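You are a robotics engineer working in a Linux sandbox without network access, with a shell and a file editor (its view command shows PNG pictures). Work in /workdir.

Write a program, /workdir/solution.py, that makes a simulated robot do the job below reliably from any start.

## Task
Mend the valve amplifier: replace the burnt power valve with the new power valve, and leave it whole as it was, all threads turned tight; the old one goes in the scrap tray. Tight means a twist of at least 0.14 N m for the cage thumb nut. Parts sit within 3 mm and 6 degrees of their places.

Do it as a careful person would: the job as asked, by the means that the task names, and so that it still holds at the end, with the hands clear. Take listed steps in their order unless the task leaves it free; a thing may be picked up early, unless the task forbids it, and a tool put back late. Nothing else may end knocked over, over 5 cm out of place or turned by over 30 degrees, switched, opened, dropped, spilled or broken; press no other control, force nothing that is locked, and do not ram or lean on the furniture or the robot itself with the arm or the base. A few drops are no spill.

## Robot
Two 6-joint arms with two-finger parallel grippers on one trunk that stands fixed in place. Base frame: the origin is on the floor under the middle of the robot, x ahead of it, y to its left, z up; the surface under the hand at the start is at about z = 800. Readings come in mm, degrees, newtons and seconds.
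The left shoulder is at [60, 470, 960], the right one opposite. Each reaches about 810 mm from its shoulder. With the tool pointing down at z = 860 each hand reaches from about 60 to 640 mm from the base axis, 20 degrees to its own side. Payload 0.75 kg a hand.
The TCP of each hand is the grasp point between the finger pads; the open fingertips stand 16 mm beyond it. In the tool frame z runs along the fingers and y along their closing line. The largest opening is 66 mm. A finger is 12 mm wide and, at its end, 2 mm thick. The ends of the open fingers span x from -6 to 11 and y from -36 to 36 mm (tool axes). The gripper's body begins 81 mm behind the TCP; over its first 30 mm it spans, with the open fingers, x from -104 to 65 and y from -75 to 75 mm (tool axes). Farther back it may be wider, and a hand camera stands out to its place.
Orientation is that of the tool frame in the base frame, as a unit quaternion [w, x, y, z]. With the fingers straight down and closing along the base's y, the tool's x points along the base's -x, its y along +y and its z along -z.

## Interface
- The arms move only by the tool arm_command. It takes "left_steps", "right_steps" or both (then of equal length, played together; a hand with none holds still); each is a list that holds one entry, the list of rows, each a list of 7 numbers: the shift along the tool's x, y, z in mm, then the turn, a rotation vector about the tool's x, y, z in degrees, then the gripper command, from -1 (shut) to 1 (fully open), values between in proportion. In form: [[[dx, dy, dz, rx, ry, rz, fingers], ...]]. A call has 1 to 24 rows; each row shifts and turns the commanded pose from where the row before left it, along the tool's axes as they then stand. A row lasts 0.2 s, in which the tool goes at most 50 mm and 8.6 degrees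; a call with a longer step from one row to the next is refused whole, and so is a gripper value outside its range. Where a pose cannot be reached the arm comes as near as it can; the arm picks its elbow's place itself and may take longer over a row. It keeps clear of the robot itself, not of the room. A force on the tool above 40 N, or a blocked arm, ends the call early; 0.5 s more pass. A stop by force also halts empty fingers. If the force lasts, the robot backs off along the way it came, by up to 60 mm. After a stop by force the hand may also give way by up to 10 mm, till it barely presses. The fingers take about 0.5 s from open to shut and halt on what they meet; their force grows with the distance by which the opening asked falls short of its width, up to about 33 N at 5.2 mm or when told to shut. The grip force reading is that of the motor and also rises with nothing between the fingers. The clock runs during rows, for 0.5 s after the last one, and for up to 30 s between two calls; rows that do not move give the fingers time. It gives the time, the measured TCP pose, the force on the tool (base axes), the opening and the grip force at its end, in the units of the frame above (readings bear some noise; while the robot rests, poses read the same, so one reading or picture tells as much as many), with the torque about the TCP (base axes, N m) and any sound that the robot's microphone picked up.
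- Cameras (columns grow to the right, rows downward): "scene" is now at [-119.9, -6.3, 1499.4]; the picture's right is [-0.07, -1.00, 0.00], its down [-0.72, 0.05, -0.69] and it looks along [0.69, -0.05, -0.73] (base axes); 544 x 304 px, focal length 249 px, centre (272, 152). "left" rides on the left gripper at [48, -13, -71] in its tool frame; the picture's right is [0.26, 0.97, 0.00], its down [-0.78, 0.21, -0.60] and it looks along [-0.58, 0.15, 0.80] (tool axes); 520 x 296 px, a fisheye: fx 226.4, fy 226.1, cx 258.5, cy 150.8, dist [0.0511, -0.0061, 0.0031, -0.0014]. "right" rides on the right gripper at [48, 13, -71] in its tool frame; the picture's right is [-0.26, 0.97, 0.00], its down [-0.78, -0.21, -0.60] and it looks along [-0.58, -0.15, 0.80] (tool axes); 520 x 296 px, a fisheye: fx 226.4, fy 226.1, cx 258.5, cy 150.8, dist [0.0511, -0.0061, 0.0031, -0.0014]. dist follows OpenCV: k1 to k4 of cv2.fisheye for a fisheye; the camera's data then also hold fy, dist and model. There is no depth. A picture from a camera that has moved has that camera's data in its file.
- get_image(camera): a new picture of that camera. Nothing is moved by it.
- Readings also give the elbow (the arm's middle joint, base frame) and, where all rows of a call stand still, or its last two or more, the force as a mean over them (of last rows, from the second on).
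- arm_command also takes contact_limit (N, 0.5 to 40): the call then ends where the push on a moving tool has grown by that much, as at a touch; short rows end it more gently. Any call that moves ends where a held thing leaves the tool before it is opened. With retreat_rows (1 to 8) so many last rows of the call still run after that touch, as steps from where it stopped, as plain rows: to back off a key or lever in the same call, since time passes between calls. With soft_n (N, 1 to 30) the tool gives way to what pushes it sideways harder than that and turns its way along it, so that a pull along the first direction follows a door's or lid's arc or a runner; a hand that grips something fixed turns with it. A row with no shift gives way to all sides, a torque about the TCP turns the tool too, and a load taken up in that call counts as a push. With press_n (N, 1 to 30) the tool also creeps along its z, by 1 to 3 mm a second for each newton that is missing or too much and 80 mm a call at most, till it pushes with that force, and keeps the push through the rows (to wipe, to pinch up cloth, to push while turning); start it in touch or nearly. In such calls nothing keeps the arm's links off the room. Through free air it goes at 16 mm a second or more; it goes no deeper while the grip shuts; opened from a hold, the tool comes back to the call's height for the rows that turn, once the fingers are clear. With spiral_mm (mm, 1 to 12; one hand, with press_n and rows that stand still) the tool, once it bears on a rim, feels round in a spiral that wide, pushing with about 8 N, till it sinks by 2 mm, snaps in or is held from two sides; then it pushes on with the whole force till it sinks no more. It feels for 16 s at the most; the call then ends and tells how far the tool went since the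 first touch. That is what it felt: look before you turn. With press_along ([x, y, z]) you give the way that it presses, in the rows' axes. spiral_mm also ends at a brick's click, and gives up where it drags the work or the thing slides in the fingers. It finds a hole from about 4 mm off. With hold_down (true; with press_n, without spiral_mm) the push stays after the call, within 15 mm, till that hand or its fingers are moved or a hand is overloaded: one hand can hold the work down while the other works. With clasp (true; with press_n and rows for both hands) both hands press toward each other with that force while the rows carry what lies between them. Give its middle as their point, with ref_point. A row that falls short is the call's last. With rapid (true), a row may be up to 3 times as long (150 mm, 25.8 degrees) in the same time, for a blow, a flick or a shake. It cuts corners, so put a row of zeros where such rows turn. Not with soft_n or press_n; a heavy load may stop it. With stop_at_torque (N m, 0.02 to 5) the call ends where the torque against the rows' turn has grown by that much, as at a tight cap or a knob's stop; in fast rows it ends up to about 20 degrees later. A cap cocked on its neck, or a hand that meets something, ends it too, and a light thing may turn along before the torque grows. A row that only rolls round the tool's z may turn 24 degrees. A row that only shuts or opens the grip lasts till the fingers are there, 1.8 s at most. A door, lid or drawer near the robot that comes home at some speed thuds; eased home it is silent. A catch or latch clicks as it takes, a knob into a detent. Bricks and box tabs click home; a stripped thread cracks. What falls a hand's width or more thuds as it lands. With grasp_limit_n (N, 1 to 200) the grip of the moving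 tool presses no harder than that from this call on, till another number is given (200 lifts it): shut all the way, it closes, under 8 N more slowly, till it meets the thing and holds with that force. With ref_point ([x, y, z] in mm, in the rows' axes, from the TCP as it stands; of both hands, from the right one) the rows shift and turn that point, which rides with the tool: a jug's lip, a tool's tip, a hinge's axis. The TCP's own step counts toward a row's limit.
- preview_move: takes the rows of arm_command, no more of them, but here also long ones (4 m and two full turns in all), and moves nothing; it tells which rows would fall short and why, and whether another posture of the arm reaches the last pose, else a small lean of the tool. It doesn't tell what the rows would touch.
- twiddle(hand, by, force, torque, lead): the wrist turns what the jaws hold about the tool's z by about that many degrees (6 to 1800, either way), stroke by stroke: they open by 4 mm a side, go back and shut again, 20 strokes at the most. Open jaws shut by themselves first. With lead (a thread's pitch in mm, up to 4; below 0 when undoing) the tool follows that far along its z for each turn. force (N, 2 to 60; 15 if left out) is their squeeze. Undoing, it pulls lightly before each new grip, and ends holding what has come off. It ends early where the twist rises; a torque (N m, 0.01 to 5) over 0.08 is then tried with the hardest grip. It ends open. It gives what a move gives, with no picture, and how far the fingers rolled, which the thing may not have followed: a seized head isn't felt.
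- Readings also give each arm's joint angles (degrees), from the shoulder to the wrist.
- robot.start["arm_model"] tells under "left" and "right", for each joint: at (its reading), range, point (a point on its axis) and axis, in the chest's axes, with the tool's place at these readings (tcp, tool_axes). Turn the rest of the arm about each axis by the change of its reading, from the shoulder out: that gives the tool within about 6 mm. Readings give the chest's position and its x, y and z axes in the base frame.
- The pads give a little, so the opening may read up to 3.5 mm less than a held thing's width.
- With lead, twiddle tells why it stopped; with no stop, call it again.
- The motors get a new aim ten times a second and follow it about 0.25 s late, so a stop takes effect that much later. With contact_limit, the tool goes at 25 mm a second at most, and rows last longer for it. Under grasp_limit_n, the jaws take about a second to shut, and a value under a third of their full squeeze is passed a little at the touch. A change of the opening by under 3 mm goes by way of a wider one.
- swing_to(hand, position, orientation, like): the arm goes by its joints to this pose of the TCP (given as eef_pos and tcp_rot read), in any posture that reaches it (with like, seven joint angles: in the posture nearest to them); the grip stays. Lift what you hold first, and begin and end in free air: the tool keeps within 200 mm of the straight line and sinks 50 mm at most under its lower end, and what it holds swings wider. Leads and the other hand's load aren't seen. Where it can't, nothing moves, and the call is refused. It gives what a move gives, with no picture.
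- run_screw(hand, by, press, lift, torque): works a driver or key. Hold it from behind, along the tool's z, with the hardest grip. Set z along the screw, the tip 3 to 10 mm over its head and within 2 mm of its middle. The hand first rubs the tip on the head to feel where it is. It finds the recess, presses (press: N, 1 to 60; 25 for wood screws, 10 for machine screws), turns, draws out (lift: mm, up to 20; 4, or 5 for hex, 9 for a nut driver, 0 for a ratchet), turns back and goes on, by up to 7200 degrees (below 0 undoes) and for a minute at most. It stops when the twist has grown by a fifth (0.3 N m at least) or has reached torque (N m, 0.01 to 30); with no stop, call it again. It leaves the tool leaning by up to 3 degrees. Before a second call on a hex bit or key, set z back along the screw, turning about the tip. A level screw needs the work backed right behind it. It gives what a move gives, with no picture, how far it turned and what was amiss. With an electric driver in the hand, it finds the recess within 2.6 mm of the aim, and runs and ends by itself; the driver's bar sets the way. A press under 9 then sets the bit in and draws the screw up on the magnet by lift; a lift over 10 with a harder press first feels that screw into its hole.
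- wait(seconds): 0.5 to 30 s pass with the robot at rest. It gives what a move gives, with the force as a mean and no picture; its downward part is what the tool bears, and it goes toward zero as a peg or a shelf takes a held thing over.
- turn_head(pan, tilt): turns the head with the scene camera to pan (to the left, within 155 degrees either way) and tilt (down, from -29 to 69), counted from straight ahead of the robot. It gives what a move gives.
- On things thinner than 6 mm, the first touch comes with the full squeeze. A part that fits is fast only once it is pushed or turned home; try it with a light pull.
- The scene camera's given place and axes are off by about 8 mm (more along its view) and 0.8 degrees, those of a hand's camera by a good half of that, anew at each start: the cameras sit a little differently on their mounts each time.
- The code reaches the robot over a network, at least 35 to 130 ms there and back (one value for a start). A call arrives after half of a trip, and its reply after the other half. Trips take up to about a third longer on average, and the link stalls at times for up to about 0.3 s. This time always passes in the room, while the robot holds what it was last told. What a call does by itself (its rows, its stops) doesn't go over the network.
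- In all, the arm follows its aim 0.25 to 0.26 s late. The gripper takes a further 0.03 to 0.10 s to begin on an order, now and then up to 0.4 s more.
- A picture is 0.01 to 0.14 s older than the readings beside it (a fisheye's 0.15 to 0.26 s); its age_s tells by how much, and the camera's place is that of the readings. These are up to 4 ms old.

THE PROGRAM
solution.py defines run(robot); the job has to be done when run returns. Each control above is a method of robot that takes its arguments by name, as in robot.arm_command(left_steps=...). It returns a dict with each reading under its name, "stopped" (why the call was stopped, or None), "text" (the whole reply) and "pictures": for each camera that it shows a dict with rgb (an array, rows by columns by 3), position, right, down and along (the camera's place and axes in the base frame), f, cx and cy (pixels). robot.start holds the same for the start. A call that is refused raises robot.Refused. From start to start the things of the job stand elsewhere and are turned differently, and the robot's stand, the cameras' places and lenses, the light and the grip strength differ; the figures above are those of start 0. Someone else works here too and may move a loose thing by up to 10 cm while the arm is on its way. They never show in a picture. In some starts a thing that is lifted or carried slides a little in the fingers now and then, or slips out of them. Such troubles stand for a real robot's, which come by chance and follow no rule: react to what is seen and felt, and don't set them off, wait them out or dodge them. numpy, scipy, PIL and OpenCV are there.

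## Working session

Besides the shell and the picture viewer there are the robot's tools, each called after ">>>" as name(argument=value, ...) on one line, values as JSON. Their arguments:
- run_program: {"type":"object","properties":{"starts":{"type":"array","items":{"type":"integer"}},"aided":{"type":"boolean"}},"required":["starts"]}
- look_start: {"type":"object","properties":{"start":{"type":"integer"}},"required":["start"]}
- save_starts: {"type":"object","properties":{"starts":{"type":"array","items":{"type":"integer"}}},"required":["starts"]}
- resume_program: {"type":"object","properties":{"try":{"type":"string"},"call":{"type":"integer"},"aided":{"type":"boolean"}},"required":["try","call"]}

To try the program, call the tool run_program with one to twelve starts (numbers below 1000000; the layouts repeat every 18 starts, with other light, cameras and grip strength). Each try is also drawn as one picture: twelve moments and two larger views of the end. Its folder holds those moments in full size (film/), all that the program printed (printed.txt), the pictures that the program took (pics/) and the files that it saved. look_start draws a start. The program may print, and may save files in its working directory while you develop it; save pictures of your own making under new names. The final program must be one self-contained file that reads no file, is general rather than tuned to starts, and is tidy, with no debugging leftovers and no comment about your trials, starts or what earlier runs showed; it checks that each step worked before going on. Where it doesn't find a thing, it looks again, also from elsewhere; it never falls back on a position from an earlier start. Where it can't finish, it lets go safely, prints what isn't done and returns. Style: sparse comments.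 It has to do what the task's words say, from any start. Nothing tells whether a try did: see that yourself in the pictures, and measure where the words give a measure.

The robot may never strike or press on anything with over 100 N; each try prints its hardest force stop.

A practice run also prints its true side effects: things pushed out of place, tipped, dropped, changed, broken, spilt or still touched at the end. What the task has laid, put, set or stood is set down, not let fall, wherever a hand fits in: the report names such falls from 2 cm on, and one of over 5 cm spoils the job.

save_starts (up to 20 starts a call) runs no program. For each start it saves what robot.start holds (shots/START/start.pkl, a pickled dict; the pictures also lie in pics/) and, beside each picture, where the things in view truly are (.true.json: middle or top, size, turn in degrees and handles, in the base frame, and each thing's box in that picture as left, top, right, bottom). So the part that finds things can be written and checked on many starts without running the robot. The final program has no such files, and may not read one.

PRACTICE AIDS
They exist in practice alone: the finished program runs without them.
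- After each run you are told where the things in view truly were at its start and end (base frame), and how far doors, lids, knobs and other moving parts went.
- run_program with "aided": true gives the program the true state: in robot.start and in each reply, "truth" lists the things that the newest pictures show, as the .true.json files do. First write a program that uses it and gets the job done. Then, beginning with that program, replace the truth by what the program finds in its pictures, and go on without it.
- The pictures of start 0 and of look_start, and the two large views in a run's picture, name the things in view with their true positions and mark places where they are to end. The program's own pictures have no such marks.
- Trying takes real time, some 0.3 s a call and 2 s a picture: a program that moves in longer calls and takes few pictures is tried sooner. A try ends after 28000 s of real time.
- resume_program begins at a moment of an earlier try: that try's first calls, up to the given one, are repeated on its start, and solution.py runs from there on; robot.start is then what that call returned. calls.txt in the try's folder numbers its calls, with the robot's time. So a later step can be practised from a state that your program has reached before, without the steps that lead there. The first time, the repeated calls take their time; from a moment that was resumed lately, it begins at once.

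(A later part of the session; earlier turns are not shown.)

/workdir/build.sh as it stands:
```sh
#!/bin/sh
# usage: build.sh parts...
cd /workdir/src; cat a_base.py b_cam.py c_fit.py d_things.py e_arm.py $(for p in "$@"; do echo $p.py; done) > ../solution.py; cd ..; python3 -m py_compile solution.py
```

```bash
cd /workdir && cat src/f_bench.py
```

```text
class Thing:
    """A loose thing. It stands at T or rides in an arm's hand at held. If it is astray, T is where it was last."""

    def __init__(self, name, shape, T=None):
        self.name, self.shape, self.T = name, shape, T
        self.shell = shell(shape.hulls, 8)
        self.centre = shape.solids[0].points.mean(0)
        self.arm, self.held, self.astray, self.missed = None, None, T is None, []


class Obstacles:
    def __init__(self, solids):
        self.planes = np.vstack([s.planes - (0, 0, 0, s.radius) for s in solids]).astype(np.float32)
        self.starts = np.cumsum([0] + [len(s.planes) for s in solids[:-1]])

    def distance(self, points):
        heights = self.planes[:, :3] @ points.T.astype(np.float32) + self.planes[:, 3:]
        return np.maximum.reduceat(heights, self.starts).min(0)

    def room(self, arm, q, opening, load=None, extra=0.0):
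        """The least gap round the hand, its load and the forearm, as a share of the gap that is needed there."""
        T, joints, _ = arm.kin.frames(q + arm.errors[:6])
        hand = np.vstack([PALM, JAWS + np.outer(np.sign(JAWS[:, 1]), EY) * (opening / 2 - 10)])
        needed = 1.2 + 0.045 * (TIP - hand[:, 2])
        if load is not None:
            hand, needed = np.vstack([hand, load]), np.r_[needed, np.full(len(load), 3.0)]
        points = apply(arm.stand(arm.errors), np.vstack([apply(T, hand), np.linspace(joints[2], joints[3], 8)]))
        return (self.distance(points) / (np.r_[needed, np.full(8, 60)] + extra)).min()


class Bench:
    """What stands where, and how the hands get about among it. One hand is out at a time."""

    def __init__(self, robot):
        self.robot = robot
        self.arms = [Arm(robot, side) for side in SIDES]
        self.board = Thing("board", Shape(GROUND, GROUND + [MAT, HOLDER], [], []), pose())
        self.amp = Thing("amplifier", AMPLIFIER, pose())
        self.things = [self.board, self.amp]

    def hulls(self, *but):
        return [s for t in self.things if t.T is not None and t not in but for s in placed(t.shape.hulls, t.T)]

    def obstacles(self, *but):
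        return Obstacles(KEEP_OUT + self.hulls(*but))

    def scenery(self, view, but=None):
        known = [(t, t.arm.tool @ t.held if t.arm else t.T) for t in self.things if not t.astray and t is not but]
        return view.hand + [s for t, T in known for s in placed(t.shape.hulls, T)]

    def level(self, point):
        """The height of the surface under a point."""
        x, y, _ = apply(inv(self.amp.T), point)
        if abs(x - 20) < 66 and abs(y) < 104.5:
            return DECK
        return BOARD if abs(point[0] - 5) < 110 and abs(point[1]) < 270 else BENCH

    def shift(self, thing, T):
        """Notes a thing's new pose. What stands on the amplifier goes with it."""
        if thing is self.amp:
            for other in self.things:
                if other.T is not None and other.T[2, 3] > DECK - 5:
                    other.T = T @ inv(thing.T) @ other.T
        thing.T, thing.astray = T, False

    def load(self, arm):
        return next((apply(t.held, t.shell) for t in self.things if t.arm is arm), None)

    def route(self, arm, q):
        """A way by the joints, with the shoulder lifted on the way by as much as it takes."""
        obstacles, load = self.obstacles(), self.load(arm)
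        room = lambda joints, extra=0: obstacles.room(arm, joints, arm.opening, load, extra)
        least = min(1.0, room(arm.q) - 0.1, room(q) - 0.1)
        t = np.linspace(0, 1, 41)[:, None]
        for lift in (0, 3, 6, 10, 14, 19, 25, 32, 40):
            path = arm.q + (3 - 2 * t) * t * t * (q - arm.q) - lift * np.sqrt(np.abs(np.sin(np.pi * t))) * np.eye(6)[1]
            poses = [arm.kin.forward(p) for p in path]
            along = np.r_[0, np.cumsum([np.hypot(*np.multiply(apart(A, B), (1, 4.5))) for A, B in zip(poses, poses[1:])])]
            extra = np.minimum(0.2 * np.minimum(along, along[-1] - along), 20)
            if all(room(p, e) >= least for p, e in zip(path, extra)):
                count = int(along[-1] / 33) + 2
                marks = np.r_[0.3, 1:count, count - 0.3, count] / count * along[-1]
                return np.array([np.interp(marks, along, column) for column in path.T]).T
        raise Trouble(f"there is no free way for the {arm.side} hand")

    def park(self, arm):
        if arm.out:
            arm.follow(self.route(arm, arm.home))

    def bring(self, arm, T):
        for other in self.arms:
            if other is not arm:
                self.park(other)
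        arm.follow(self.route(arm, arm.joints(T)))

    def clear_of(self, arm, T):
        """The nearest pose where the hand is clear of everything: over T with a load, else straight behind it."""
        obstacles, load, best = self.obstacles(), self.load(arm), T
        for mm in range(10, 160, 5):
            P = backed(T, mm) if load is None else raised(T, mm)
            q = arm.joints(P)
            if arm.kin.margin(q) < 0:
                break
            best = P
            if min(obstacles.room(arm, q, opening, load, 9) for opening in (0, arm.opening)) >= 1:
                break
        return best

    def withdraw(self, arm):
        arm.move(self.clear_of(arm, arm.tool), 10)

    def look(self, arm):
        """A picture, in which the amplifier is followed too, since it slides at a light push."""
        view, T = arm.picture(), self.amp.T
        others, pivot = self.scenery(view, self.amp) + placed(FITTINGS, T), apply(T, EZ * DECK)
        lever = np.eye(6)
        lever[:3, 3:] = np.cross(pivot - view.T[:3, 3], np.eye(3))
        shake = lever @ spread(0.3, 0.1) @ lever.T

        def follow(mm, degrees, spans, start=None):
            slide = spread((mm, mm, 0), (0, 0, degrees))
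            found = fit([(view, others)], CHASSIS, T, pivot, slide + shake, spans, start)
            return found._replace(T=twist(slide @ np.linalg.solve(slide + shake, move_about(found.T @ inv(T), pivot)), pivot) @ T)

        found = follow(0.4, 0.15, (4, 3, 2.5))
        if found.total > 50 and found.share < 0.6:
            start = best_move(view, placed(CHASSIS, T), others, lattice((15, 15, 0, 0, 0, 8), (1.5, 1.5, 1, 1, 1, 1)), pivot)[0] @ T
            wide = follow(6, 3, (5, 4, 3, 2.5), start)
            if wide.count > 40 and wide.share > max(0.6, found.share + 0.2):
                found = wide
        view.amp = found
        if found.count >= 25 and found.share >= 0.55:
            self.shift(self.amp, found.T)
        return view

    def vantage(self, point, distance, unlike=(), but=None):
        """Brings a camera to see a point from the handiest side that differs from the given directions."""
        obstacles, screens, options = self.obstacles(), self.obstacles(but), []
        for arm, yaw, tilt in itertools.product(self.arms, range(0, 360, 20), (-25, -10, 5, 20)):
            R = rot(EZ, yaw) @ rot(EY, -tilt) @ DOWN
            T, along = arm.aim(point, distance, R), R @ arm.nominal_mount[:3, 2]
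            q = arm.joints(T)
            if arm.kin.margin(q) > 4 and obstacles.room(arm, q, 66, self.load(arm), 20) > 1:
                hidden = screens.distance(point - np.outer(np.arange(25, distance, 10), along)).min() < 10
                alike = sum(max(along @ d - 0.75, 0) for d in unlike)
                busy = any(other.out for other in self.arms if other is not arm) + 9 * (self.load(arm) is not None)
                options.append((np.abs(q - arm.q).sum() / 300 + abs(tilt) / 40 + 4 * hidden + 12 * alike + busy, arm, T))
        if not options:
            if distance > 600:
                raise Trouble("no camera can get a view there")
            return self.vantage(point, distance + 40, unlike, but)
        _, arm, T = min(options, key=lambda option: option[0])
        self.bring(arm, T)
        if self.load(arm) is None and arm.opening < 60:
            arm.grip(66)
        return arm

    def peek(self, point, distance, unlike=(), but=None):
        return self.look(self.vantage(np.array(point, float), distance, unlike, but))

    def candidates(self, thing, view):
        others, obstacles = self.scenery(view, thing), Obstacles(self.hulls(thing, *(t for t in self.things if t.astray)))
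        return [(score, T) for score, T in sightings(view, thing.shape, others, self.level)
                if score > 0.25 and -140 < T[0, 3] < 330 and obstacles.distance(apply(T, thing.shell)).min() > -9]

    def confirm(self, thing, point):
        """Takes two close looks at a sighting, and keeps the pose that best suits both."""
        distance, views, poses = 110 + np.ptp(thing.shell, axis=0).max() * 0.8, [], []
        for _ in range(2):
            views.append(self.peek(point, distance, [v.T[:3, 2] for v in views], thing))
            poses += [T for _, T in self.candidates(thing, views[-1]) if np.linalg.norm(apply(T, thing.centre) - point) < 40]
            if not poses:
                return False
            point = apply(poses[0], thing.centre)
        scenes = [(view, self.scenery(view, thing)) for view in views]

        def judge(T):
            T = refine(scenes, thing.shape, T, 3).T
            scores = [resemblance(view, placed(thing.shape.solids, T), others) for view, others in scenes]
            return (max(scores) + np.mean(scores)) / 2, T

        score, T = max(map(judge, poses), key=lambda verdict: verdict[0])
        if score > 0.47:
            self.shift(thing, T)
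        return score > 0.47

    def find(self, thing):
        """Searches outward from where the thing was last, and then again from other sides."""
        last = SEARCH[0] if thing.T is None else tuple(apply(thing.T, thing.centre))
        points, seen = sorted({last, *SEARCH}, key=lambda p: np.linalg.norm(np.subtract(p, last))), {}
        for _ in range(3):
            rejected = []
            for point in points:
                view = self.peek(point, 280, seen.setdefault(point, []), thing)
                seen[point].append(view.T[:3, 2])
                for score, T in self.candidates(thing, view):
                    spot = apply(T, thing.centre)
                    if score > 0.33 and all(np.linalg.norm(spot - other) > 30 for other in rejected):
                        if self.confirm(thing, spot):
                            return
                        rejected.append(spot)
        raise Lost(f"the {thing.name} can't be found")

    def calibrate(self, arm):
        """Learns an arm's errors from views of the amplifier in postures as unlike as can be."""
        obstacles = Obstacles(KEEP_OUT + self.hulls() + [box((-130, 400), (-400, 400), (BENCH, 890))])
        poses = [arm.aim(np.array((15, 0, 870)), 260, rot(EZ, yaw) @ rot(EY, lean) @ rot(EZ, roll) @ DOWN)
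                 for yaw in range(0, 360, 45) for lean in (10, 35, 60) for roll in range(0, 360, 30)]
        tried, views = [], []
        while len(views) < 10:
            if len(tried) > len(views) + 8:
                raise Lost(f"the {arm.side} camera doesn't recognise the amplifier")
            doubt, options = 1 / (1 + len(views)), []
            for T in poses:
                q = arm.joints(T)
                steep = (T @ arm.nominal_mount)[2, 2] < -0.45 - 0.35 * doubt
                if steep and arm.kin.margin(q) > 6 and obstacles.room(arm, q, 66, None, 15 + 30 * doubt) > 1:
                    options.append((min([np.linalg.norm(q - other) for other in tried] + [200]) - np.linalg.norm(q - arm.q) / 4, T))
            self.bring(arm, max(options, key=lambda option: option[0])[1])
            tried.append(arm.q)
            view = arm.picture()
            if arm.learn_amplifier(view, 12 * doubt):
                views.append(view)
        arm.cov = arm.DOUBT
        arm.learn_fingers(views[0])
        for view in views:
            arm.learn_amplifier(view)
```

```bash
cd /workdir && cat src/g_hands.py
```

```text
class Hands(Bench):
    """Picks things up and puts them down. A goal is a pose on a base, with a cost."""

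    def effort(self, arm, T, shape, obstacles, least=1.0):
        """How awkward a pose of the tool is; infinite if it, or the way to it, is out of reach or blocked."""
        if T[2, 2] > 0.2:
            return np.inf
        postures = []
        for P in (T, backed(T, 20), backed(T, 40), raised(T, shape.rise)):
            postures.append(arm.joints(P))
            if arm.kin.margin(postures[-1]) < least:
                return np.inf
        rooms = []
        for q in postures:
            rooms.append(obstacles.room(arm, q, shape.opening))
            if rooms[-1] < least:
                return np.inf
        return 4 / min(map(arm.kin.margin, postures)) + 1 / min(rooms)

    def best_goal(self, thing, arm, grip, base, goals, obstacles, least=1.0):
        costs = [cost + self.effort(arm, base @ T @ grip, thing.shape, obstacles, least) for T, cost in goals]
        return min(costs), goals[int(np.argmin(costs))][0]

    def plan(self, thing, base, goals):
        """The arm and the pose on the thing that best suit both taking it and giving it to one of the goals."""
        shape, obstacles, best = thing.shape, self.obstacles(thing), (np.inf, None, None, None)
        for (grip, cost), arm in itertools.product(sorted(shape.grips, key=lambda g: g[1]), self.arms):
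            cost += 0.2 * (not arm.out)
            if cost + 0.8 > best[0]:
                continue
            takes = [thing.T @ spin(turn) @ grip for turn in shape.turns]
            costs = [cost + self.effort(arm, T, shape, obstacles) + sum(apart(T, other)[1] < 25 for other in thing.missed) for T in takes]
            if min(costs) < best[0]:
                total = min(costs) + self.best_goal(thing, arm, grip, base.T, goals, obstacles)[0]
                if total < best[0]:
                    best = total, arm, grip, takes[int(np.argmin(costs))] @ inv(grip)
        return best

    def check(self, thing, view, mm=3.0):
        """Follows a small move of a standing thing."""
        others, centre = self.scenery(view, thing), apply(thing.T, thing.centre)
        moves = lattice((2 * mm, 2 * mm, 0, 0, 0, 0), (1,) * 6)
        nudge = best_move(view, placed(thing.shape.solids, thing.T), others, moves, centre)[0]
        found = refine([(view, others)], thing.shape, nudge @ thing.T, mm)
        self.found = found
        if found.share < 0.35 or found.count < 12:
            thing.astray = True
            raise Trouble(f"the {thing.name} is not where it was")
        self.shift(thing, found.T)

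    def check_held(self, thing):
        """Looks at how the thing sits between the fingers, and follows a clear slide of it."""
        arm = thing.arm
        view = self.look(arm)
        if abs(arm.opening - thing.shape.width) > 4:
            raise Trouble(f"the {thing.name} has slipped from the fingers")
        T, R, pads = arm.tool @ thing.held, arm.tool[:3, :3], apply(arm.tool, (PAD, 0, 8))
        scenes, solids = [(view, self.scenery(view, thing))], thing.shape.solids
        found = fit(scenes, solids, T, pads, spread(0.2, (0.1, 0.3, 0.1), R), (3, 2.5))
        start = best_move(view, placed(solids, T), scenes[0][1], lattice((8, 0, 8, 0, 16, 0), (1, 1, 1, 1, 1, 1), R), pads)[0] @ T
        slid = fit(scenes, solids, T, pads, spread((3, 0.3, 3), (0.3, 5, 0.3), R), (5, 4, 3, 2.5), start)
        self.found, self.slid = found, slid
        if slid.share > max(0.4, found.share + 0.15):
            found = slid
        if found.share > 0.35:
            thing.held = inv(arm.tool) @ found.T
        return view

    def reach(self, thing, arm, grip):
        """Brings the open fingers round the thing, looking at it on the way."""
        planned = thing.T
        arm.grip(thing.shape.opening)
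        self.bring(arm, self.clear_of(arm, thing.T @ grip))
        self.check(thing, self.look(arm))
        if (np.array(apart(planned, thing.T)) > (5, 8)).any():
            raise Trouble(f"the {thing.name} has moved")
        arm.move(self.clear_of(arm, thing.T @ grip), within=1.5)
        arm.move(backed(thing.T @ grip, 6), 8, 1.2)
        self.check(thing, self.look(arm), 1.5)
        arm.move(thing.T @ grip, 8, 0.7)

    def close(self, thing, arm):
        arm.grip(0, grasp_limit_n=thing.shape.force)
        if abs(arm.opening - thing.shape.width) > 4:
            thing.missed.append(arm.tool)
            arm.grip(thing.shape.opening)
            raise Trouble(f"the fingers did not get a proper hold of the {thing.name}")
        thing.held = inv(arm.tool) @ thing.T
        thing.held[1, 3] -= apply(thing.held, EZ * (inv(thing.held)[2, 3]))[1]
        thing.T, thing.arm, thing.missed = None, arm, []

    def pick(self, thing, plan):
        _, arm, grip, thing.T = plan
        self.reach(thing, arm, grip)
        self.close(thing, arm)
        arm.lean_on(raised(arm.tool, 12), 3)
        self.withdraw(arm)

    def lower(self, thing, goal, height):
        """Lets the thing down till it bears; returns how high over the goal that was."""
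        arm = thing.arm
        for h in np.arange(height - 4, -6, -2.0):
            arm.lean_on(raised(goal, h) @ inv(thing.held))
            left = (arm.tool @ thing.held)[2, 3] - goal[2, 3]
            if arm.force[2] > 5.5 and left > h + 0.5:
                break
        return left

    def put(self, thing, base, goals, entry=0.0):
        """Sets the thing down, or so many mm deep into its place; where it catches, tries a little to the side."""
        arm, obstacles = thing.arm, self.obstacles()
        self.check_held(thing)
        for lift in (0,) if entry else (0, 4, 8):
            cost, goal = self.best_goal(thing, arm, inv(thing.held), pose(EZ * lift) @ base.T, goals, obstacles, 0.4)
            if cost < np.inf:
                break
        else:
            raise Trouble(f"the {thing.name} can't be put there as it is held")
        self.bring(arm, self.clear_of(arm, base.T @ goal @ inv(thing.held)))
        view = self.check_held(thing)
        if base not in (self.board, self.amp):
            self.check(base, view)
        for x, y in OFFSETS if entry else OFFSETS[:1]:
            aim = lambda height: pose((x, y, height)) @ base.T @ goal
            arm.move(aim(entry + lift + 6) @ inv(thing.held), 8, 1.0)
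            self.check_held(thing)
            arm.move(aim(entry + lift + 4) @ inv(thing.held), 4, 0.5 if entry else 1.0)
            if self.lower(thing, aim(0), entry + lift + 4) < (entry / 2.5 or lift + 9):
                thing.T, thing.arm = base.T @ goal, None
                arm.grip(thing.shape.opening)
                return arm
        raise Trouble(f"the {thing.name} does not go into its place")
```

```bash
cd /workdir && cat src/h_job.py src/x_log.py
```

```text
def turned(T, turns=VALVE.turns[::2], cost=0.0):
    return [(T @ spin(turn), cost) for turn in turns]


def on_stud(y, rise):
    """A nut on its stud, turned so that the hand's camera and motor keep clear of the cage."""
    return pose((0, y, FOOT + rise), rot(EZ, -90 * np.sign(y)))


class Job(Hands):
    def __init__(self, robot):
        super().__init__(robot)
        self.cage = Thing("cage", CAGE, pose(EZ * DECK))
        self.nuts = [Thing("thumb nut", NUT, on_stud(y, 0)) for y in STUDS]
        self.valves = [Thing("power valve", VALVE, pose((0, y, SEAT))) for y in SOCKETS]
        self.tray, self.new = Thing("scrap tray", TRAY), Thing("new valve", VALVE)
        self.things += [self.cage, self.tray, self.new] + self.nuts + self.valves
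        self.old = self.socket = None

    def steps(self):
        nuts = list(zip(self.nuts, STUDS))
        return ([("find the amplifier", self.locate), ("find the scrap tray", partial(self.find, self.tray)),
                 ("find the new valve", partial(self.find, self.new))] +
                [("take a thumb nut off", partial(self.unscrew, *nut)) for nut in nuts] +
                [("lift the cage off", self.park_cage), ("tell which valve is burnt", self.tell_valves),
                 ("put the burnt valve in the tray", self.scrap), ("fit the new valve", self.fit_valve),
                 ("put the cage back", self.fit_cage)] +
                [("screw a thumb nut on tight", partial(self.screw, *nut)) for nut in nuts])

    def locate(self):
        for arm in self.arms:
            for roll in (0, 40, -40, 80):
                arm.swing(arm.home + roll * np.eye(6)[5])
                if arm.learn_fingers(arm.picture()):
                    break
            else:
                raise Lost(f"the {arm.side} camera doesn't show the fingers")
        for pan, tilt in ((5, 50), (25, 55), (-20, 55), (0, 40), (0, 62)):
            self.robot.turn_head(pan=pan, tilt=tilt)
            T = find_board(View(self.robot.get_image(camera="scene")["pictures"]["scene"]))
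            if T is not None:
                break
        else:
            raise Lost("the amplifier is not in sight")
        for arm in self.arms:
            arm.nominal_stand = inv(T)
        for arm in self.arms:
            self.calibrate(arm)

    def move(self, thing, base, goals, entry=0.0):
        if base.astray:
            self.find(base)
        if thing.arm is None:
            if thing.astray:
                self.find(thing)
            plan = self.plan(thing, base, goals)
            if plan[0] == np.inf:
                raise Lost(f"the {thing.name} is out of reach")
            self.pick(thing, plan)
        return self.put(thing, base, goals, entry)

    def rise(self, nut, y):
        """How high a nut stands over the cage's foot; None if it is not on this stud."""
        if nut.T is not None:
            x, across, z = (inv(self.amp.T) @ nut.T)[:3, 3] - (0, y, FOOT)
            return z if np.hypot(x, across) < 3 and z < 7 else None

    def centre_on(self, nut, arm, y, expected):
        """Measures a nut's rise, and sets the fingers round it."""
        view = self.look(arm)
        T = self.amp.T @ on_stud(y, expected)
        found = fit([(view, self.scenery(view, nut))], NUT.solids, T, T[:3, 3], spread((0.5, 0.5, 3), 0.03), (6, 4, 3, 2.5))
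        if found.share < 0.35:
            nut.astray = True
            raise Trouble("the thumb nut is not on its stud")
        nut.T = found.T
        arm.move(nut.T @ NUT.grips[0][0], 5, 0.7)
        return nut.T[2, 3] - FOOT

    def strokes(self, arm, way, count):
        """Turns a nut with a light pinch, which gives the wrist's small errors room."""
        loose, tight = 27 / 33 - 1, 17 / 33 - 1
        turns = [-16] + [-16, -15.7, 0, 15.7, 16, 15.8, 0, -15.8] * count + [0] * 4
        turns[-6:-4] = 8, 0.1
        jaws = [loose] + ([loose] + [tight] * 4 + [loose] * 3) * count + [loose] * 4
        arm.send([arm.command @ spin(way * turn) for turn in turns], jaws, grasp_limit_n=200)

    def comes_off(self, nut, arm):
        arm.grip(0)
        start = arm.tool
        for height in (3, 6):
            arm.lean_on(raised(start, height))
            if arm.force[2] < -6:
                arm.lean_on(start)
                arm.grip(27)
                return False
        nut.T = arm.tool @ inv(start) @ nut.T
        self.close(nut, arm)
        self.withdraw(arm)
        return True

    def reach_stud(self, nut, y):
        grip, obstacles = NUT.grips[0][0], self.obstacles(nut)
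        nut.T = self.amp.T @ on_stud(y, self.rise(nut, y))
        costs = [self.effort(arm, nut.T @ grip, NUT, obstacles, 0.4) + 0.2 * (not arm.out) for arm in self.arms]
        if min(costs) == np.inf:
            raise Lost("a thumb nut is out of reach")
        arm = self.arms[int(np.argmin(costs))]
        self.reach(nut, arm, grip)
        return arm

    def unscrew(self, nut, y):
        if nut.astray:
            self.find(nut)
        if self.rise(nut, y) is not None:
            arm = self.reach_stud(nut, y)
            rise = self.centre_on(nut, arm, y, self.rise(nut, y))
            for _ in range(20):
                if rise > 4.5 and self.comes_off(nut, arm):
                    break
                count = int(np.clip((5 - rise) / 0.06, 4, 12))
                self.strokes(arm, -1, count)
                rise = self.centre_on(nut, arm, y, rise + 0.06 * count)
            else:
                raise Trouble("the thumb nut does not come off")
        spots = [(pose((x, 0, DECK - FOOT)) @ on_stud(y, 0), cost) for x, cost in ((36, 0), (58, 0.5), (-30, 1))]
        self.withdraw(self.move(nut, self.amp, [goal for T, cost in spots for goal in turned(T, (0, 20, -20), cost)]))

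    def screw(self, nut, y):
        if nut.astray:
            self.find(nut)
        arm = self.move(nut, self.amp, [(on_stud(y, 4.4), 0)]) if self.rise(nut, y) is None else self.reach_stud(nut, y)
        rise = self.centre_on(nut, arm, y, nut.T[2, 3] - FOOT)
        for _ in range(20):
            if rise < 0.8 and self.tighten(arm):
                self.centre_on(nut, arm, y, 0)
                self.withdraw(arm)
                return
            count = int(np.clip(rise / 0.06 - 2, 3, 12))
            self.strokes(arm, 1, count)
            rise = self.centre_on(nut, arm, y, max(rise - 0.06 * count, 0))
        raise Trouble("the thumb nut does not get tight")

    def tighten(self, arm):
        """A few strokes with the full grip, till the twist is well over what is asked."""
        middle = arm.command
        for _ in range(3):
            arm.send([middle @ spin(-16)] * 2)
            rest = arm.torque[2]
            arm.grip(0)
            for turn in (-6, 2, 9, 16):
                arm.send([middle @ spin(turn)] * 2)
                twist = arm.torque[2] - rest
                if twist > TIGHT:
                    break
            arm.grip(27)
            arm.send([middle] * 2)
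            if twist > TIGHT:
                return True
        return False

    def free_spots(self, thing, spots):
        """The goals among these that leave a good gap to the other loose things."""
        loose = Obstacles([HOLDER] + self.hulls(thing, self.board))
        gaps = [loose.distance(apply(T, thing.shell)).min() for T in spots]
        return [(T, 30 / gap) for T, gap in zip(spots, gaps) if gap > 15]

    def set_down(self, thing, base, goals, entry=0.0):
        arm = self.move(thing, base, goals, entry)
        self.withdraw(arm)
        self.check(thing, self.look(arm))

    def park_cage(self):
        spots = [pose((5, y, BOARD), rot(EZ, yaw)) for y in (180, 205, 230) for yaw in (90, -90)]
        spots += [pose((0, y, BENCH), rot(EZ, yaw)) for y in (-340, -390, -440) for yaw in (90, -90)]
        self.set_down(self.cage, self.board, self.free_spots(self.cage, spots))

    def tell_valves(self):
        seen = []
        for _ in range(4):
            view = self.peek(apply(self.amp.T, EZ * (SEAT + 60)), 200, seen)
            seen.append(view.T[:3, 2])
            domes = [apply(valve.T, ring(5, 76)) for valve in self.valves]
            white = [likeness(sample(view.tone, view.project(p)[:, None]) - view.cast, *np.float32(COLOURS["white"])).mean() for p in domes]
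            if abs(white[0] - white[1]) > 0.4:
                self.old, self.socket = self.valves[int(np.argmax(white))], pose((0, SOCKETS[int(np.argmax(white))], SEAT))
                self.old.name, self.old.shape = "burnt valve", BURNT
                return
        raise Lost("neither valve looks burnt")

    def scrap(self):
        if not self.tray.astray and self.old.arm is None:
            self.check(self.tray, self.peek(apply(self.tray.T, self.tray.centre), 220, but=self.tray))
        lying = [pose(EZ * 4, rot(EZ, yaw + end)) @ VALVE.rests[1] for yaw in (0, 20, -20) for end in (0, 180)]
        self.set_down(self.old, self.tray, [goal for T in lying for goal in turned(T)])

    def fit_valve(self):
        self.set_down(self.new, self.amp, turned(self.socket), 11)

    def fit_cage(self):
        self.set_down(self.cage, self.amp, [(pose(EZ * DECK), 0)], 9.2)

    def recover(self):
        """Takes stock of the hands after a trouble, and draws them clear."""
        for arm in self.arms:
            if arm.out:
                arm.settle()
                for thing in self.things:
                    if thing.arm is arm and abs(arm.opening - thing.shape.width) > 4:
                        T = arm.tool @ thing.held
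                        thing.T, thing.arm, thing.astray = pose((*T[:2, 3], self.level(T[:3, 3]))), None, True
                self.withdraw(arm)

    def attempt(self, step):
        for left in reversed(range(8)):
            try:
                if left < 7:
                    self.recover()
                return step()
            except (Trouble, self.robot.Refused) as trouble:
                print("trouble:", trouble)
                if not left:
                    raise Lost(trouble)

    def leave(self):
        self.recover()
        for arm in self.arms:
            self.park(arm)


def run(robot):
    job = Job(robot)
    steps = job.steps()
    try:
        while steps:
            job.attempt(steps[0][1])
            steps.pop(0)
    except Lost as reason:
        print(f"Giving up, as {reason}. Not done: {'; '.join(name for name, _ in steps)}.")
    job.attempt(job.leave)


import os, pickle, traceback, time, json
np.set_printoptions(precision=2, suppress=True, linewidth=200)
RESUME = json.load(open('/workdir/resume.json')) if os.path.exists('/workdir/resume.json') else None
LOG, STATE, LIVE, FIRST, JOB, STEP = [], {}, {}, [], [], [0]
SHAPES = dict(AMPLIFIER=AMPLIFIER, CAGE=CAGE, NUT=NUT, VALVE=VALVE, BURNT=BURNT, TRAY=TRAY)
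def snapshot():
    s = {k: {a: b for a, b in vars(o).items() if a not in ('robot', 'reply', 'kin', 'found', 'arms')} for k, o in LIVE.items()}
    if JOB:
        j = JOB[0]
        s['things'] = [dict({a: b for a, b in vars(t).items() if a not in ('shape', 'arm', 'shell')}, arm=t.arm and t.arm.side, shape=([k for k, v in SHAPES.items() if v is t.shape] + [None])[0]) for t in j.things]
        s['job'] = dict(old=j.old and j.things.index(j.old), step=STEP[0], rest={a: b for a, b in vars(j).items() if type(b) in (np.ndarray, float, int, bool, tuple)})
    return pickle.dumps(s)
def saved():
    return pickle.loads(pickle.load(open('/workdir/runs/%s/state.pkl' % RESUME[0], 'rb'))[RESUME[1]])
_init = Arm.__init__
def init(self, robot, side):
    if RESUME:
        now = robot.start; robot.start = pickle.load(open('/workdir/runs/%s/log.pkl' % RESUME[0], 'rb'))['start']
        _init(self, robot, side); FIRST.append(robot.start); robot.start = now
        vars(self).update(saved()[side])
    else:
        _init(self, robot, side)
    LIVE[side] = self
Arm.__init__ = init
_jinit = Job.__init__
def jinit(self, robot):
    _jinit(self, robot); JOB.append(self)
    if RESUME:
        s = saved()
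        for t, d in zip(self.things, s['things']):
            shape = SHAPES.get(d['shape'], t.shape); vars(t).update(d); t.shape = shape; t.arm = d['arm'] and LIVE[d['arm']]
        self.old = s['job']['old'] and self.things[s['job']['old']]; vars(self).update(s['job']['rest']); STEP[0] = s['job']['step']
Job.__init__ = jinit
_steps = Job.steps
def steps(self):
    def marked(k, name, f):
        STEP[0] = k; note('== [%d] t=%.0f step %d %s' % (self.robot.n, self.robot.clock, k, name)); return f()
    all_ = [(name, partial(marked, k, name, f)) for k, (name, f) in enumerate(_steps(self))]
    return all_[STEP[0]:(RESUME[2] if RESUME and len(RESUME) > 2 else None)]
Job.steps = steps
OUT = open("notes.txt", "w")
def note(*a):
    print(*a, file=OUT, flush=True)
def truth(r, name):
    t = r['truth']; t = t['things'] if isinstance(t, dict) else t
    return [x for x in t if x['name'] == name and 'centre' in x]
class Proxy:
    def __init__(s, robot):
        s._r = robot; s.start = robot.start; s.Refused = robot.Refused; s.n = RESUME[1] if RESUME else 0; s.clock = 0
    def __getattr__(s, name):
        def call(**kw):
            STATE[s.n] = snapshot()
            try:
                r = getattr(s._r, name)(**kw)
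            except s.Refused as e:
                note('  [%d] REFUSED' % s.n, name, e); raise
            s.n += 1; s.clock = r.get('clock') or s.clock
            LOG.append(dict(kind='call', n=s.n, name=name, kw=kw, r=r))
            if r.get('stopped'): note('  [%d] STOPPED' % s.n, r['stopped'])
            if r.get('sound'): note('  [%d] SOUND' % s.n, r['sound'])
            return r
        return call
_picture = Arm.picture
def picture(self):
    v = _picture(self)
    LOG.append(dict(kind='look', n=self.robot.n, side=self.side, T=v.T, tool=self.tool, mount=self.mount(self.errors), errors=self.errors.copy(), opening=self.opening, sure=True, stand=self.stand(self.errors), q=self.q))
    return v
Arm.picture = picture
_look = Bench.look
def look(self, arm):
    v = _look(self, arm)
    note('  [%d] look' % self.robot.n, arm.side, v.amp.count, round(v.amp.share, 2), 'tool', arm.tool[:3, 3], 'amp', show(self.amp.T))
    return v
Bench.look = look
_cal = Bench.calibrate
def cal(self, arm):
    _cal(self, arm); e = arm.errors
    note('  [%d] calibrated' % self.robot.n, arm.side, e[:6], arm.stand(e)[:3, 3], e[12:15], np.degrees(e[15:]))
Bench.calibrate = cal
def show(x):
    if isinstance(x, Thing): return x.name
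    if isinstance(x, View): return ''
    if isinstance(x, Arm): return x.side
    if isinstance(x, np.ndarray) and x.shape == (4, 4): return 'T%s/%s' % (x[:3, 3], np.degrees(log(x[:3, :3])).round(1))
    if isinstance(x, (list, tuple)): return '[%d]' % len(x) if len(x) > 4 else '(' + ' '.join(map(show, x)) + ')'
    return '%.2f' % x if isinstance(x, float) else str(x)
def traced(cls, name):
    f = getattr(cls, name)
    def g(self, *a, **k):
        try:
            r = f(self, *a, **k)
        except (Trouble, Lost) as e:
            note('  [%d] %s !! %r' % (self.robot.n, name, e)); raise
        th = [x for x in a if isinstance(x, Thing)]
        arm = [x for x in self.arms if x.out]
        note('  [%d] %s(%s) -> %s' % (self.robot.n, name, ' '.join(show(x) for x in a if not isinstance(x, (list, np.ndarray))), show(r)), *([('T=' + show(th[0].T)) if th[0].T is not None else 'held=' + show(inv(th[0].held)) if th[0].arm else 'lost'] if th else []),
             *(['F', arm[0].force, 'o', arm[0].opening] if arm and name in ('close', 'lower', 'comes_off', 'check_held') else []),
             *(['fit', self.found.count, round(self.found.share, 2)] if name.startswith('check') else []),
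             *(['slid', round(self.slid.share, 2), np.array(apart(self.slid.T, self.found.T))] if name == 'check_held' else []))
        return r
    setattr(cls, name, g)
for cls, names in ((Bench, 'confirm find'), (Hands, 'plan check check_held close lower put'), (Job, 'centre_on comes_off tighten recover')):
    for name in names.split():
        if hasattr(cls, name): traced(cls, name)
_run = run
def run(robot):
    p = Proxy(robot)
    try:
        _run(p)
    except Exception:
        note(traceback.format_exc()); print(traceback.format_exc()[-600:])
    finally:
        note('calls', p.n, 'cpu', time.process_time(), 'clock', p.clock)
        STATE[p.n] = snapshot(); pickle.dump(STATE, open('state.pkl', 'wb'))
        pickle.dump(dict(start=FIRST[0] if FIRST else robot.start, log=LOG), open('log.pkl', 'wb'))
```

```bash
cd /workdir && ./build.sh f_bench g_hands h_job x_log && ls resume.json 2>/dev/null; wc solution.py; cat dbg.py
```

```text
 1484  9118 71888 solution.py
from dev import *
import sys
exec(src('a_base','b_cam','c_fit','d_things','e_arm','f_bench','g_hands','h_job'))
G=globals(); SH=dict(AMPLIFIER=AMPLIFIER, CAGE=CAGE, NUT=NUT, VALVE=VALVE, BURNT=BURNT, TRAY=TRAY)
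_c={}
def data(run):
    if run not in _c: _c[run]=load(run),pickle.load(open(f'/workdir/runs/{run}/state.pkl','rb'))
    return _c[run]
def job_at(run,n):
    """state after call n (and the computing that followed it)"""
    D,S=data(run); s=pickle.loads(S[n])
    class R:
        start=D['start']; Refused=KeyError
    j=Job(R)
    for a in j.arms:
        vars(a).update(s[a.side])
    for t,d in zip(j.things,s['things']):
        shape=SH.get(d['shape'],t.shape); vars(t).update(d); t.shape=shape; t.arm=d['arm'] and j.arms[SIDES.index(d['arm'])]
    j.old=s['job']['old'] and j.things[s['job']['old']]; vars(j).update(s['job']['rest'])
    return j
def call(run,n): return [e for e in data(run)[0]['log'] if e['kind']=='call' and e['n']==n][0]
def view_at(run,n):
    D,S=data(run); e=[e for e in D['log'] if e['kind']=='look' and e['n']==n][0]; r=call(run,n)['r']
    v=View(r['pictures'][e['side']]); v.T=e['T']; v.tool=e['T']@inv(e['mount']); v.hand=placed(fingers(e['opening']),v.tool); v.sure=e['sure']; v.side=e['side']; v.truth=r.get('truth'); v.e=e
    return v
def look_ns(run,lo=0,hi=10**9): return [e['n'] for e in data(run)[0]['log'] if e['kind']=='look' and lo<=e['n']<=hi]
def tr(r,name):
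    t=r['truth'] if isinstance(r,dict) and 'truth' in r else r; t=t['things'] if isinstance(t,dict) else t
    return [x for x in t if x['name']==name and 'centre' in x]
def draw(run,n,who=None,s=2,box=None,amp=False):
    j=job_at(run,n); v=view_at(run,n)
    who=dict(amp=1,cage=2,tray=3,new=4,n0=5,n1=6,old=7,good=8)[who]; t=j.things[who]
    T=t.T if t.T is not None else v.tool@t.held
    return overlay(G,v,placed(t.shape.solids,T),j.scenery(v,j.things[who])+(placed(FITTINGS,T) if who==1 else []),s,box=box)
def ents(run,lo,hi):
    for e in data(run)[0]['log']:
        if e['kind']=='call' and lo<=e['n']<=hi: yield e
```

>>> run_program(starts=[0,1,2,3,6,7])

```text
start 0: the program ran to its end; ended at 1492 s after 660 calls; force stops 0; side effects: none; picture: runs/027_start0/film.png
truly, at the start (base frame, mm): valve cage middle [355.0, 80.0, 900.0], turned -90.0 degrees; power valve middle [355.0, 107.0, 895.0], turned -90.0 degrees; power valve middle [490.0, -143.0, 839.0], turned 159.0 degrees; cage thumb nut middle [355.0, 168.0, 864.0], turned -90.0 degrees; cage thumb nut middle [355.0, -8.0, 864.0], turned -90.0 degrees; burnt power valve middle [355.0, 53.0, 895.0], turned -90.0 degrees; scrap tray top [352.0, -142.0, 813.0], turned 121.0 degrees; valve amplifier middle [375.0, 80.0, 854.0], turned -90.0 degrees; amplifier service board middle [360.0, 80.0, 812.0], turned -90.0 degrees; scrap tray middle [352.0, -142.0, 821.0], turned 121.0 degrees; pickup bobbin middle [525.0, 90.0, 807.0], turned -87.0 degrees; cell tester middle [550.0, 230.0, 814.0], turned -90.0 degrees; pickup bobbin middle [575.0, 90.0, 807.0], turned -88.0 degrees; guitar bridge middle [530.0, -25.0, 806.0], turned -90.0 degrees; jack plug middle [518.0,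 350.0, 807.0], turned -90.0 degrees; pick punch lever middle [553.0, -250.0, 880.0], turned to -0.0 degrees (shut 0.0, open 10.0)
truly, at the end (base frame, mm): valve cage middle [353.0, 80.0, 900.0], turned -90.0 degrees; power valve middle [353.0, 106.0, 895.0], turned -90.0 degrees; power valve middle [353.0, 52.0, 895.0], turned -88.0 degrees; cage thumb nut middle [353.0, 167.0, 864.0], turned -123.0 degrees; cage thumb nut middle [353.0, -9.0, 864.0], turned -152.0 degrees; burnt power valve middle [355.0, -140.0, 828.0], turned -149.0 degrees; scrap tray top [352.0, -142.0, 813.0], turned 120.0 degrees; amplifier leaflet middle [360.0, 581.0, 933.0], turned -92.0 degrees; scrap tray middle [352.0, -142.0, 821.0], turned 120.0 degrees; pick punch lever middle [553.0, -250.0, 880.0], turned to -0.0 degrees (shut 0.0, open 10.0); valve amplifier middle [373.0, 79.0, 854.0], turned -90.0 degrees; jack plug middle [518.0, 390.0, 807.0], turned -90.0 degrees; jack plug middle [518.0, 350.0, 807.0], turned -90.0 degrees
truly, parts that move: pick punch lever turns from 0 (shut) to 10 (open) degrees: -0 at the start, -0 to -0 on the way, -0 at the end; cell tester test button slides from 0 (shut) to 3 (open) mm: -0 at the start, -0 to -0 on the way, -0 at the end

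start 1: the program ran to its end; ended at 1442 s after 665 calls; force stops 2, the hardest at 56 N; side effects: none; picture: runs/027_start1/film.png
truly, at the start (base frame, mm): valve cage middle [405.0, 180.0, 900.0], turned -90.0 degrees; power valve middle [405.0, 207.0, 895.0], turned -90.0 degrees; power valve middle [326.0, 260.0, 824.0], turned -135.0 degrees; cage thumb nut middle [405.0, 268.0, 864.0], turned -90.0 degrees; cage thumb nut middle [405.0, 92.0, 864.0], turned -90.0 degrees; burnt power valve middle [405.0, 153.0, 895.0], turned -90.0 degrees; scrap tray top [370.0, -20.0, 813.0], turned -90.0 degrees; valve amplifier middle [425.0, 180.0, 854.0], turned -90.0 degrees; felt polishing pad middle [600.0, -280.0, 820.0], turned -90.0 degrees; ukulele middle [780.0, -460.0, 831.0], turned -90.0 degrees; amplifier service board middle [410.0, 180.0, 812.0], turned -90.0 degrees; ukulele c string middle [768.0, -454.0, 860.0], slid to -0.0 (shut 0.0, open 2.0); pick punch lever middle [603.0, -150.0, 880.0], turned to -0.0 degrees (shut 0.0, open 10.0); ukulele g string middle [768.0, -442.0, 860.0], slid to -0.0 (shut 0.0, open 2.0); cell tester middle [600.0, 330.0, 814.0], turned -90.0 degrees; wax tin middle [710.0, -285.0, 810.0], turned -90.0 degrees
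truly, at the end (base frame, mm): valve cage middle [403.0, 180.0, 900.0], turned -90.0 degrees; power valve middle [402.0, 207.0, 895.0], turned -90.0 degrees; power valve middle [402.0, 153.0, 895.0], turned 146.0 degrees; cage thumb nut middle [402.0, 268.0, 864.0], turned -122.0 degrees; cage thumb nut middle [401.0, 92.0, 864.0], turned -124.0 degrees; burnt power valve middle [366.0, -21.0, 828.0], turned 0.0 degrees; scrap tray top [370.0, -20.0, 813.0], turned -90.0 degrees; valve amplifier middle [422.0, 180.0, 854.0], turned -90.0 degrees; amplifier service board middle [410.0, 180.0, 812.0], turned -90.0 degrees; amplifier leaflet middle [414.0, 687.0, 933.0], turned -92.0 degrees
truly, parts that move: ukulele c string slides from 0 (shut) to 2 (open) mm: -0 at the start, -0 to -0 on the way, -0 at the end; pick punch lever turns from 0 (shut) to 10 (open) degrees: -0 at the start, -0 to -0 on the way, -0 at the end; ukulele g string slides from 0 (shut) to 2 (open) mm: -0 at the start, -0 to -0 on the way, -0 at the end; cell tester test button slides from 0 (shut) to 3 (open) mm: -0 at the start, -0 to -0 on the way, -0 at the end
trouble: the left hand was stopped: out of reach
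trouble: the left hand was stopped: out of reach
trouble: the left hand was stopped: stopped in row 6 (left hand): the force on the tool passed its limit at 56 N (the readings are from after the stop) (hand on the robot's body); the commanded pose is now the measured one
trouble: the left hand was stopped: stopped in row 6 (left hand): the force on the tool passed its limit at 46 N (the readings are from after the stop) (hand on the robot's body); the commanded pose is now the measured one

start 2: the program ran to its end; ended at 1371 s after 625 calls; force stops 0; side effects: none; picture: runs/027_start2/film.png
truly, at the start (base frame, mm): valve cage middle [355.0, 30.0, 900.0], turned -90.0 degrees; power valve middle [355.0, 57.0, 895.0], turned -90.0 degrees; power valve middle [411.0, -200.0, 823.0], turned 170.0 degrees; cage thumb nut middle [355.0, 118.0, 864.0], turned -90.0 degrees; cage thumb nut middle [355.0, -58.0, 864.0], turned -90.0 degrees; burnt power valve middle [355.0, 3.0, 895.0], turned -90.0 degrees; scrap tray top [320.0, -170.0, 813.0], turned -90.0 degrees; valve amplifier middle [375.0, 30.0, 854.0], turned -90.0 degrees; scrap tray middle [320.0, -170.0, 821.0], turned -90.0 degrees; amplifier service board middle [360.0, 30.0, 812.0], turned -90.0 degrees; pick punch lever middle [553.0, -300.0, 880.0], turned to -0.0 degrees (shut 0.0, open 10.0); plastic card middle [540.0, -190.0, 801.0], turned -89.0 degrees; guitar bridge middle [530.0, -75.0, 806.0], turned -90.0 degrees; pickup bobbin middle [525.0, 40.0, 807.0], turned -87.0 degrees; cell tester middle [550.0, 180.0, 814.0], turned -90.0 degrees; brass slide middle [600.0, -75.0, 825.0], turned -90.0 degrees
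truly, at the end (base frame, mm): valve cage middle [353.0, 30.0, 900.0], turned -90.0 degrees; power valve middle [352.0, 57.0, 895.0], turned -90.0 degrees; power valve middle [352.0, 3.0, 895.0], turned 3.0 degrees; cage thumb nut middle [352.0, 118.0, 864.0], turned -75.0 degrees; cage thumb nut middle [352.0, -58.0, 864.0], turned -50.0 degrees; burnt power valve middle [326.0, -168.0, 827.0], turned -179.0 degrees; scrap tray top [318.0, -170.0, 813.0], turned -90.0 degrees; amplifier leaflet middle [365.0, 559.0, 933.0], turned -91.0 degrees; scrap tray middle [318.0, -170.0, 821.0], turned -90.0 degrees; pick punch lever middle [553.0, -300.0, 880.0], turned to -0.0 degrees (shut 0.0, open 10.0)
truly, parts that move: pick punch lever turns from 0 (shut) to 10 (open) degrees: -0 at the start, -0 to -0 on the way, -0 at the end; cell tester test button slides from 0 (shut) to 3 (open) mm: -0 at the start, -0 to -0 on the way, -0 at the end

start 3: the program ran to its end; ended at 1503 s after 666 calls; force stops 0; side effects: none; picture: runs/027_start3/film.png
truly, at the start (base frame, mm): valve cage middle [405.0, 130.0, 900.0], turned -90.0 degrees; power valve middle [405.0, 157.0, 895.0], turned -90.0 degrees; power valve middle [325.0, 37.0, 824.0], turned -171.0 degrees; cage thumb nut middle [405.0, 218.0, 864.0], turned -90.0 degrees; cage thumb nut middle [405.0, 42.0, 864.0], turned -90.0 degrees; burnt power valve middle [405.0, 103.0, 895.0], turned -90.0 degrees; scrap tray top [370.0, -70.0, 813.0], turned -90.0 degrees; valve amplifier middle [425.0, 130.0, 854.0], turned -90.0 degrees; scrap tray middle [370.0, -70.0, 821.0], turned -90.0 degrees; amplifier service board middle [410.0, 130.0, 812.0], turned -90.0 degrees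; pickup bobbin middle [575.0, 140.0, 807.0], turned -87.0 degrees; cell tester middle [600.0, 280.0, 814.0], turned -90.0 degrees; pickup bobbin middle [625.0, 140.0, 807.0], turned -88.0 degrees; jack plug middle [568.0, 400.0, 807.0], turned -90.0 degrees; guitar bridge middle [580.0, 25.0, 806.0], turned -90.0 degrees; pick punch lever middle [603.0, -200.0, 880.0], turned to -0.0 degrees (shut 0.0, open 10.0)
truly, at the end (base frame, mm): valve cage middle [405.0, 130.0, 900.0], turned -90.0 degrees; power valve middle [404.0, 157.0, 895.0], turned -90.0 degrees; power valve middle [405.0, 103.0, 895.0], turned 108.0 degrees; cage thumb nut middle [404.0, 218.0, 864.0], turned -124.0 degrees; cage thumb nut middle [405.0, 42.0, 864.0], turned 130.0 degrees; burnt power valve middle [368.0, -69.0, 827.0], turned -177.0 degrees; scrap tray top [370.0, -70.0, 813.0], turned -90.0 degrees; amplifier leaflet middle [417.0, 642.0, 933.0], turned -92.0 degrees; valve amplifier middle [425.0, 130.0, 854.0], turned -90.0 degrees; amplifier service board middle [411.0, 130.0, 812.0], turned -90.0 degrees
truly, parts that move: pick punch lever turns from 0 (shut) to 10 (open) degrees: -0 at the start, -0 to -0 on the way, -0 at the end; cell tester test button slides from 0 (shut) to 3 (open) mm: -0 at the start, -0 to -0 on the way, -0 at the end
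trouble: there is no free way for the left hand
trouble: there is no free way for the left hand
trouble: there is no free way for the left hand
trouble: there is no free way for the left hand
trouble: there is no free way for the left hand
trouble: there is no free way for the left hand

start 6: the program ran to its end; ended at 1445 s after 644 calls; force stops 0; side effects: none; picture: runs/027_start6/film.png
truly, at the start (base frame, mm): valve cage middle [355.0, 80.0, 900.0], turned -90.0 degrees; power valve middle [355.0, 107.0, 895.0], turned -90.0 degrees; power valve middle [490.0, -17.0, 839.0], turned 122.0 degrees; cage thumb nut middle [355.0, 168.0, 864.0], turned -90.0 degrees; cage thumb nut middle [355.0, -8.0, 864.0], turned -90.0 degrees; burnt power valve middle [355.0, 53.0, 895.0], turned -90.0 degrees; scrap tray top [320.0, -120.0, 813.0], turned -90.0 degrees; scrap tray middle [320.0, -120.0, 821.0], turned -90.0 degrees; valve amplifier middle [375.0, 80.0, 854.0], turned -90.0 degrees; amplifier service board middle [360.0, 80.0, 812.0], turned -90.0 degrees; pick punch lever middle [553.0, -250.0, 880.0], turned to -0.0 degrees (shut 0.0, open 10.0); cell tester middle [550.0, 230.0, 814.0], turned -90.0 degrees; plastic card middle [540.0, -140.0, 801.0], turned -89.0 degrees; jack plug middle [518.0, 350.0, 807.0], turned -90.0 degrees; guitar bridge middle [530.0, -25.0, 806.0], turned -90.0 degrees; jack plug middle [518.0, 390.0, 807.0], turned -90.0 degrees
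truly, at the end (base frame, mm): valve cage middle [353.0, 80.0, 900.0], turned -91.0 degrees; power valve middle [353.0, 106.0, 895.0], turned -90.0 degrees; power valve middle [353.0, 52.0, 895.0], turned 145.0 degrees; cage thumb nut middle [353.0, 167.0, 864.0], turned -80.0 degrees; cage thumb nut middle [353.0, -9.0, 864.0], turned -63.0 degrees; burnt power valve middle [319.0, -120.0, 827.0], turned -180.0 degrees; scrap tray top [320.0, -120.0, 813.0], turned -90.0 degrees; amplifier leaflet middle [347.0, 577.0, 933.0], turned -89.0 degrees; scrap tray middle [320.0, -120.0, 821.0], turned -90.0 degrees; pick punch lever middle [553.0, -250.0, 880.0], turned to -0.0 degrees (shut 0.0, open 10.0); valve amplifier middle [373.0, 79.0, 854.0], turned -90.0 degrees; jack plug middle [518.0, 390.0, 807.0], turned -90.0 degrees; jack plug middle [518.0, 350.0, 807.0], turned -90.0 degrees
truly, parts that move: pick punch lever turns from 0 (shut) to 10 (open) degrees: -0 at the start, -0 to -0 on the way, -0 at the end; cell tester test button slides from 0 (shut) to 3 (open) mm: -0 at the start, -0 to -0 on the way, -0 at the end

start 7: the program ran to its end; ended at 1472 s after 645 calls; force stops 0; side effects: none; picture: runs/027_start7/film.png
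truly, at the start (base frame, mm): valve cage middle [355.0, 80.0, 900.0], turned -90.0 degrees; power valve middle [355.0, 107.0, 895.0], turned -90.0 degrees; power valve middle [486.0, -18.0, 839.0], turned 144.0 degrees; cage thumb nut middle [355.0, 168.0, 864.0], turned -90.0 degrees; cage thumb nut middle [355.0, -8.0, 864.0], turned -90.0 degrees; burnt power valve middle [355.0, 53.0, 895.0], turned -90.0 degrees; scrap tray top [327.0, -126.0, 813.0], turned -79.0 degrees; scrap tray middle [327.0, -126.0, 821.0], turned -79.0 degrees; valve amplifier middle [375.0, 80.0, 854.0], turned -90.0 degrees; amplifier service board middle [360.0, 80.0, 812.0], turned -90.0 degrees; guitar bridge middle [530.0, -25.0, 806.0], turned -90.0 degrees; plastic card middle [540.0, -140.0, 801.0], turned -89.0 degrees; pick punch lever middle [553.0, -250.0, 880.0], turned to -0.0 degrees (shut 0.0, open 10.0); cell tester middle [550.0, 230.0, 814.0], turned -90.0 degrees; pickup bobbin middle [525.0, 90.0, 807.0], turned -87.0 degrees; brass slide middle [600.0, -25.0, 825.0], turned -90.0 degrees
truly, at the end (base frame, mm): valve cage middle [354.0, 79.0, 900.0], turned -90.0 degrees; power valve middle [353.0, 106.0, 895.0], turned -90.0 degrees; power valve middle [353.0, 52.0, 895.0], turned 174.0 degrees; cage thumb nut middle [352.0, 167.0, 864.0], turned -58.0 degrees; cage thumb nut middle [353.0, -9.0, 864.0], turned -130.0 degrees; burnt power valve middle [329.0, -128.0, 827.0], turned -171.0 degrees; scrap tray top [327.0, -127.0, 813.0], turned -79.0 degrees; amplifier leaflet middle [365.0, 619.0, 933.0], turned -91.0 degrees; scrap tray middle [327.0, -127.0, 821.0], turned -79.0 degrees; pick punch lever middle [553.0, -250.0, 880.0], turned to -0.0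 degrees (shut 0.0, open 10.0); valve amplifier middle [373.0, 79.0, 854.0], turned -90.0 degrees; jack plug middle [518.0, 390.0, 807.0], turned -90.0 degrees; jack plug middle [518.0, 350.0, 807.0], turned -90.0 degrees
truly, parts that move: pick punch lever turns from 0 (shut) to 10 (open) degrees: -0 at the start, -0 to -0 on the way, -0 at the end; cell tester test button slides from 0 (shut) to 3 (open) mm: -0 at the start, -0 to -0 on the way, -0 at the end
```

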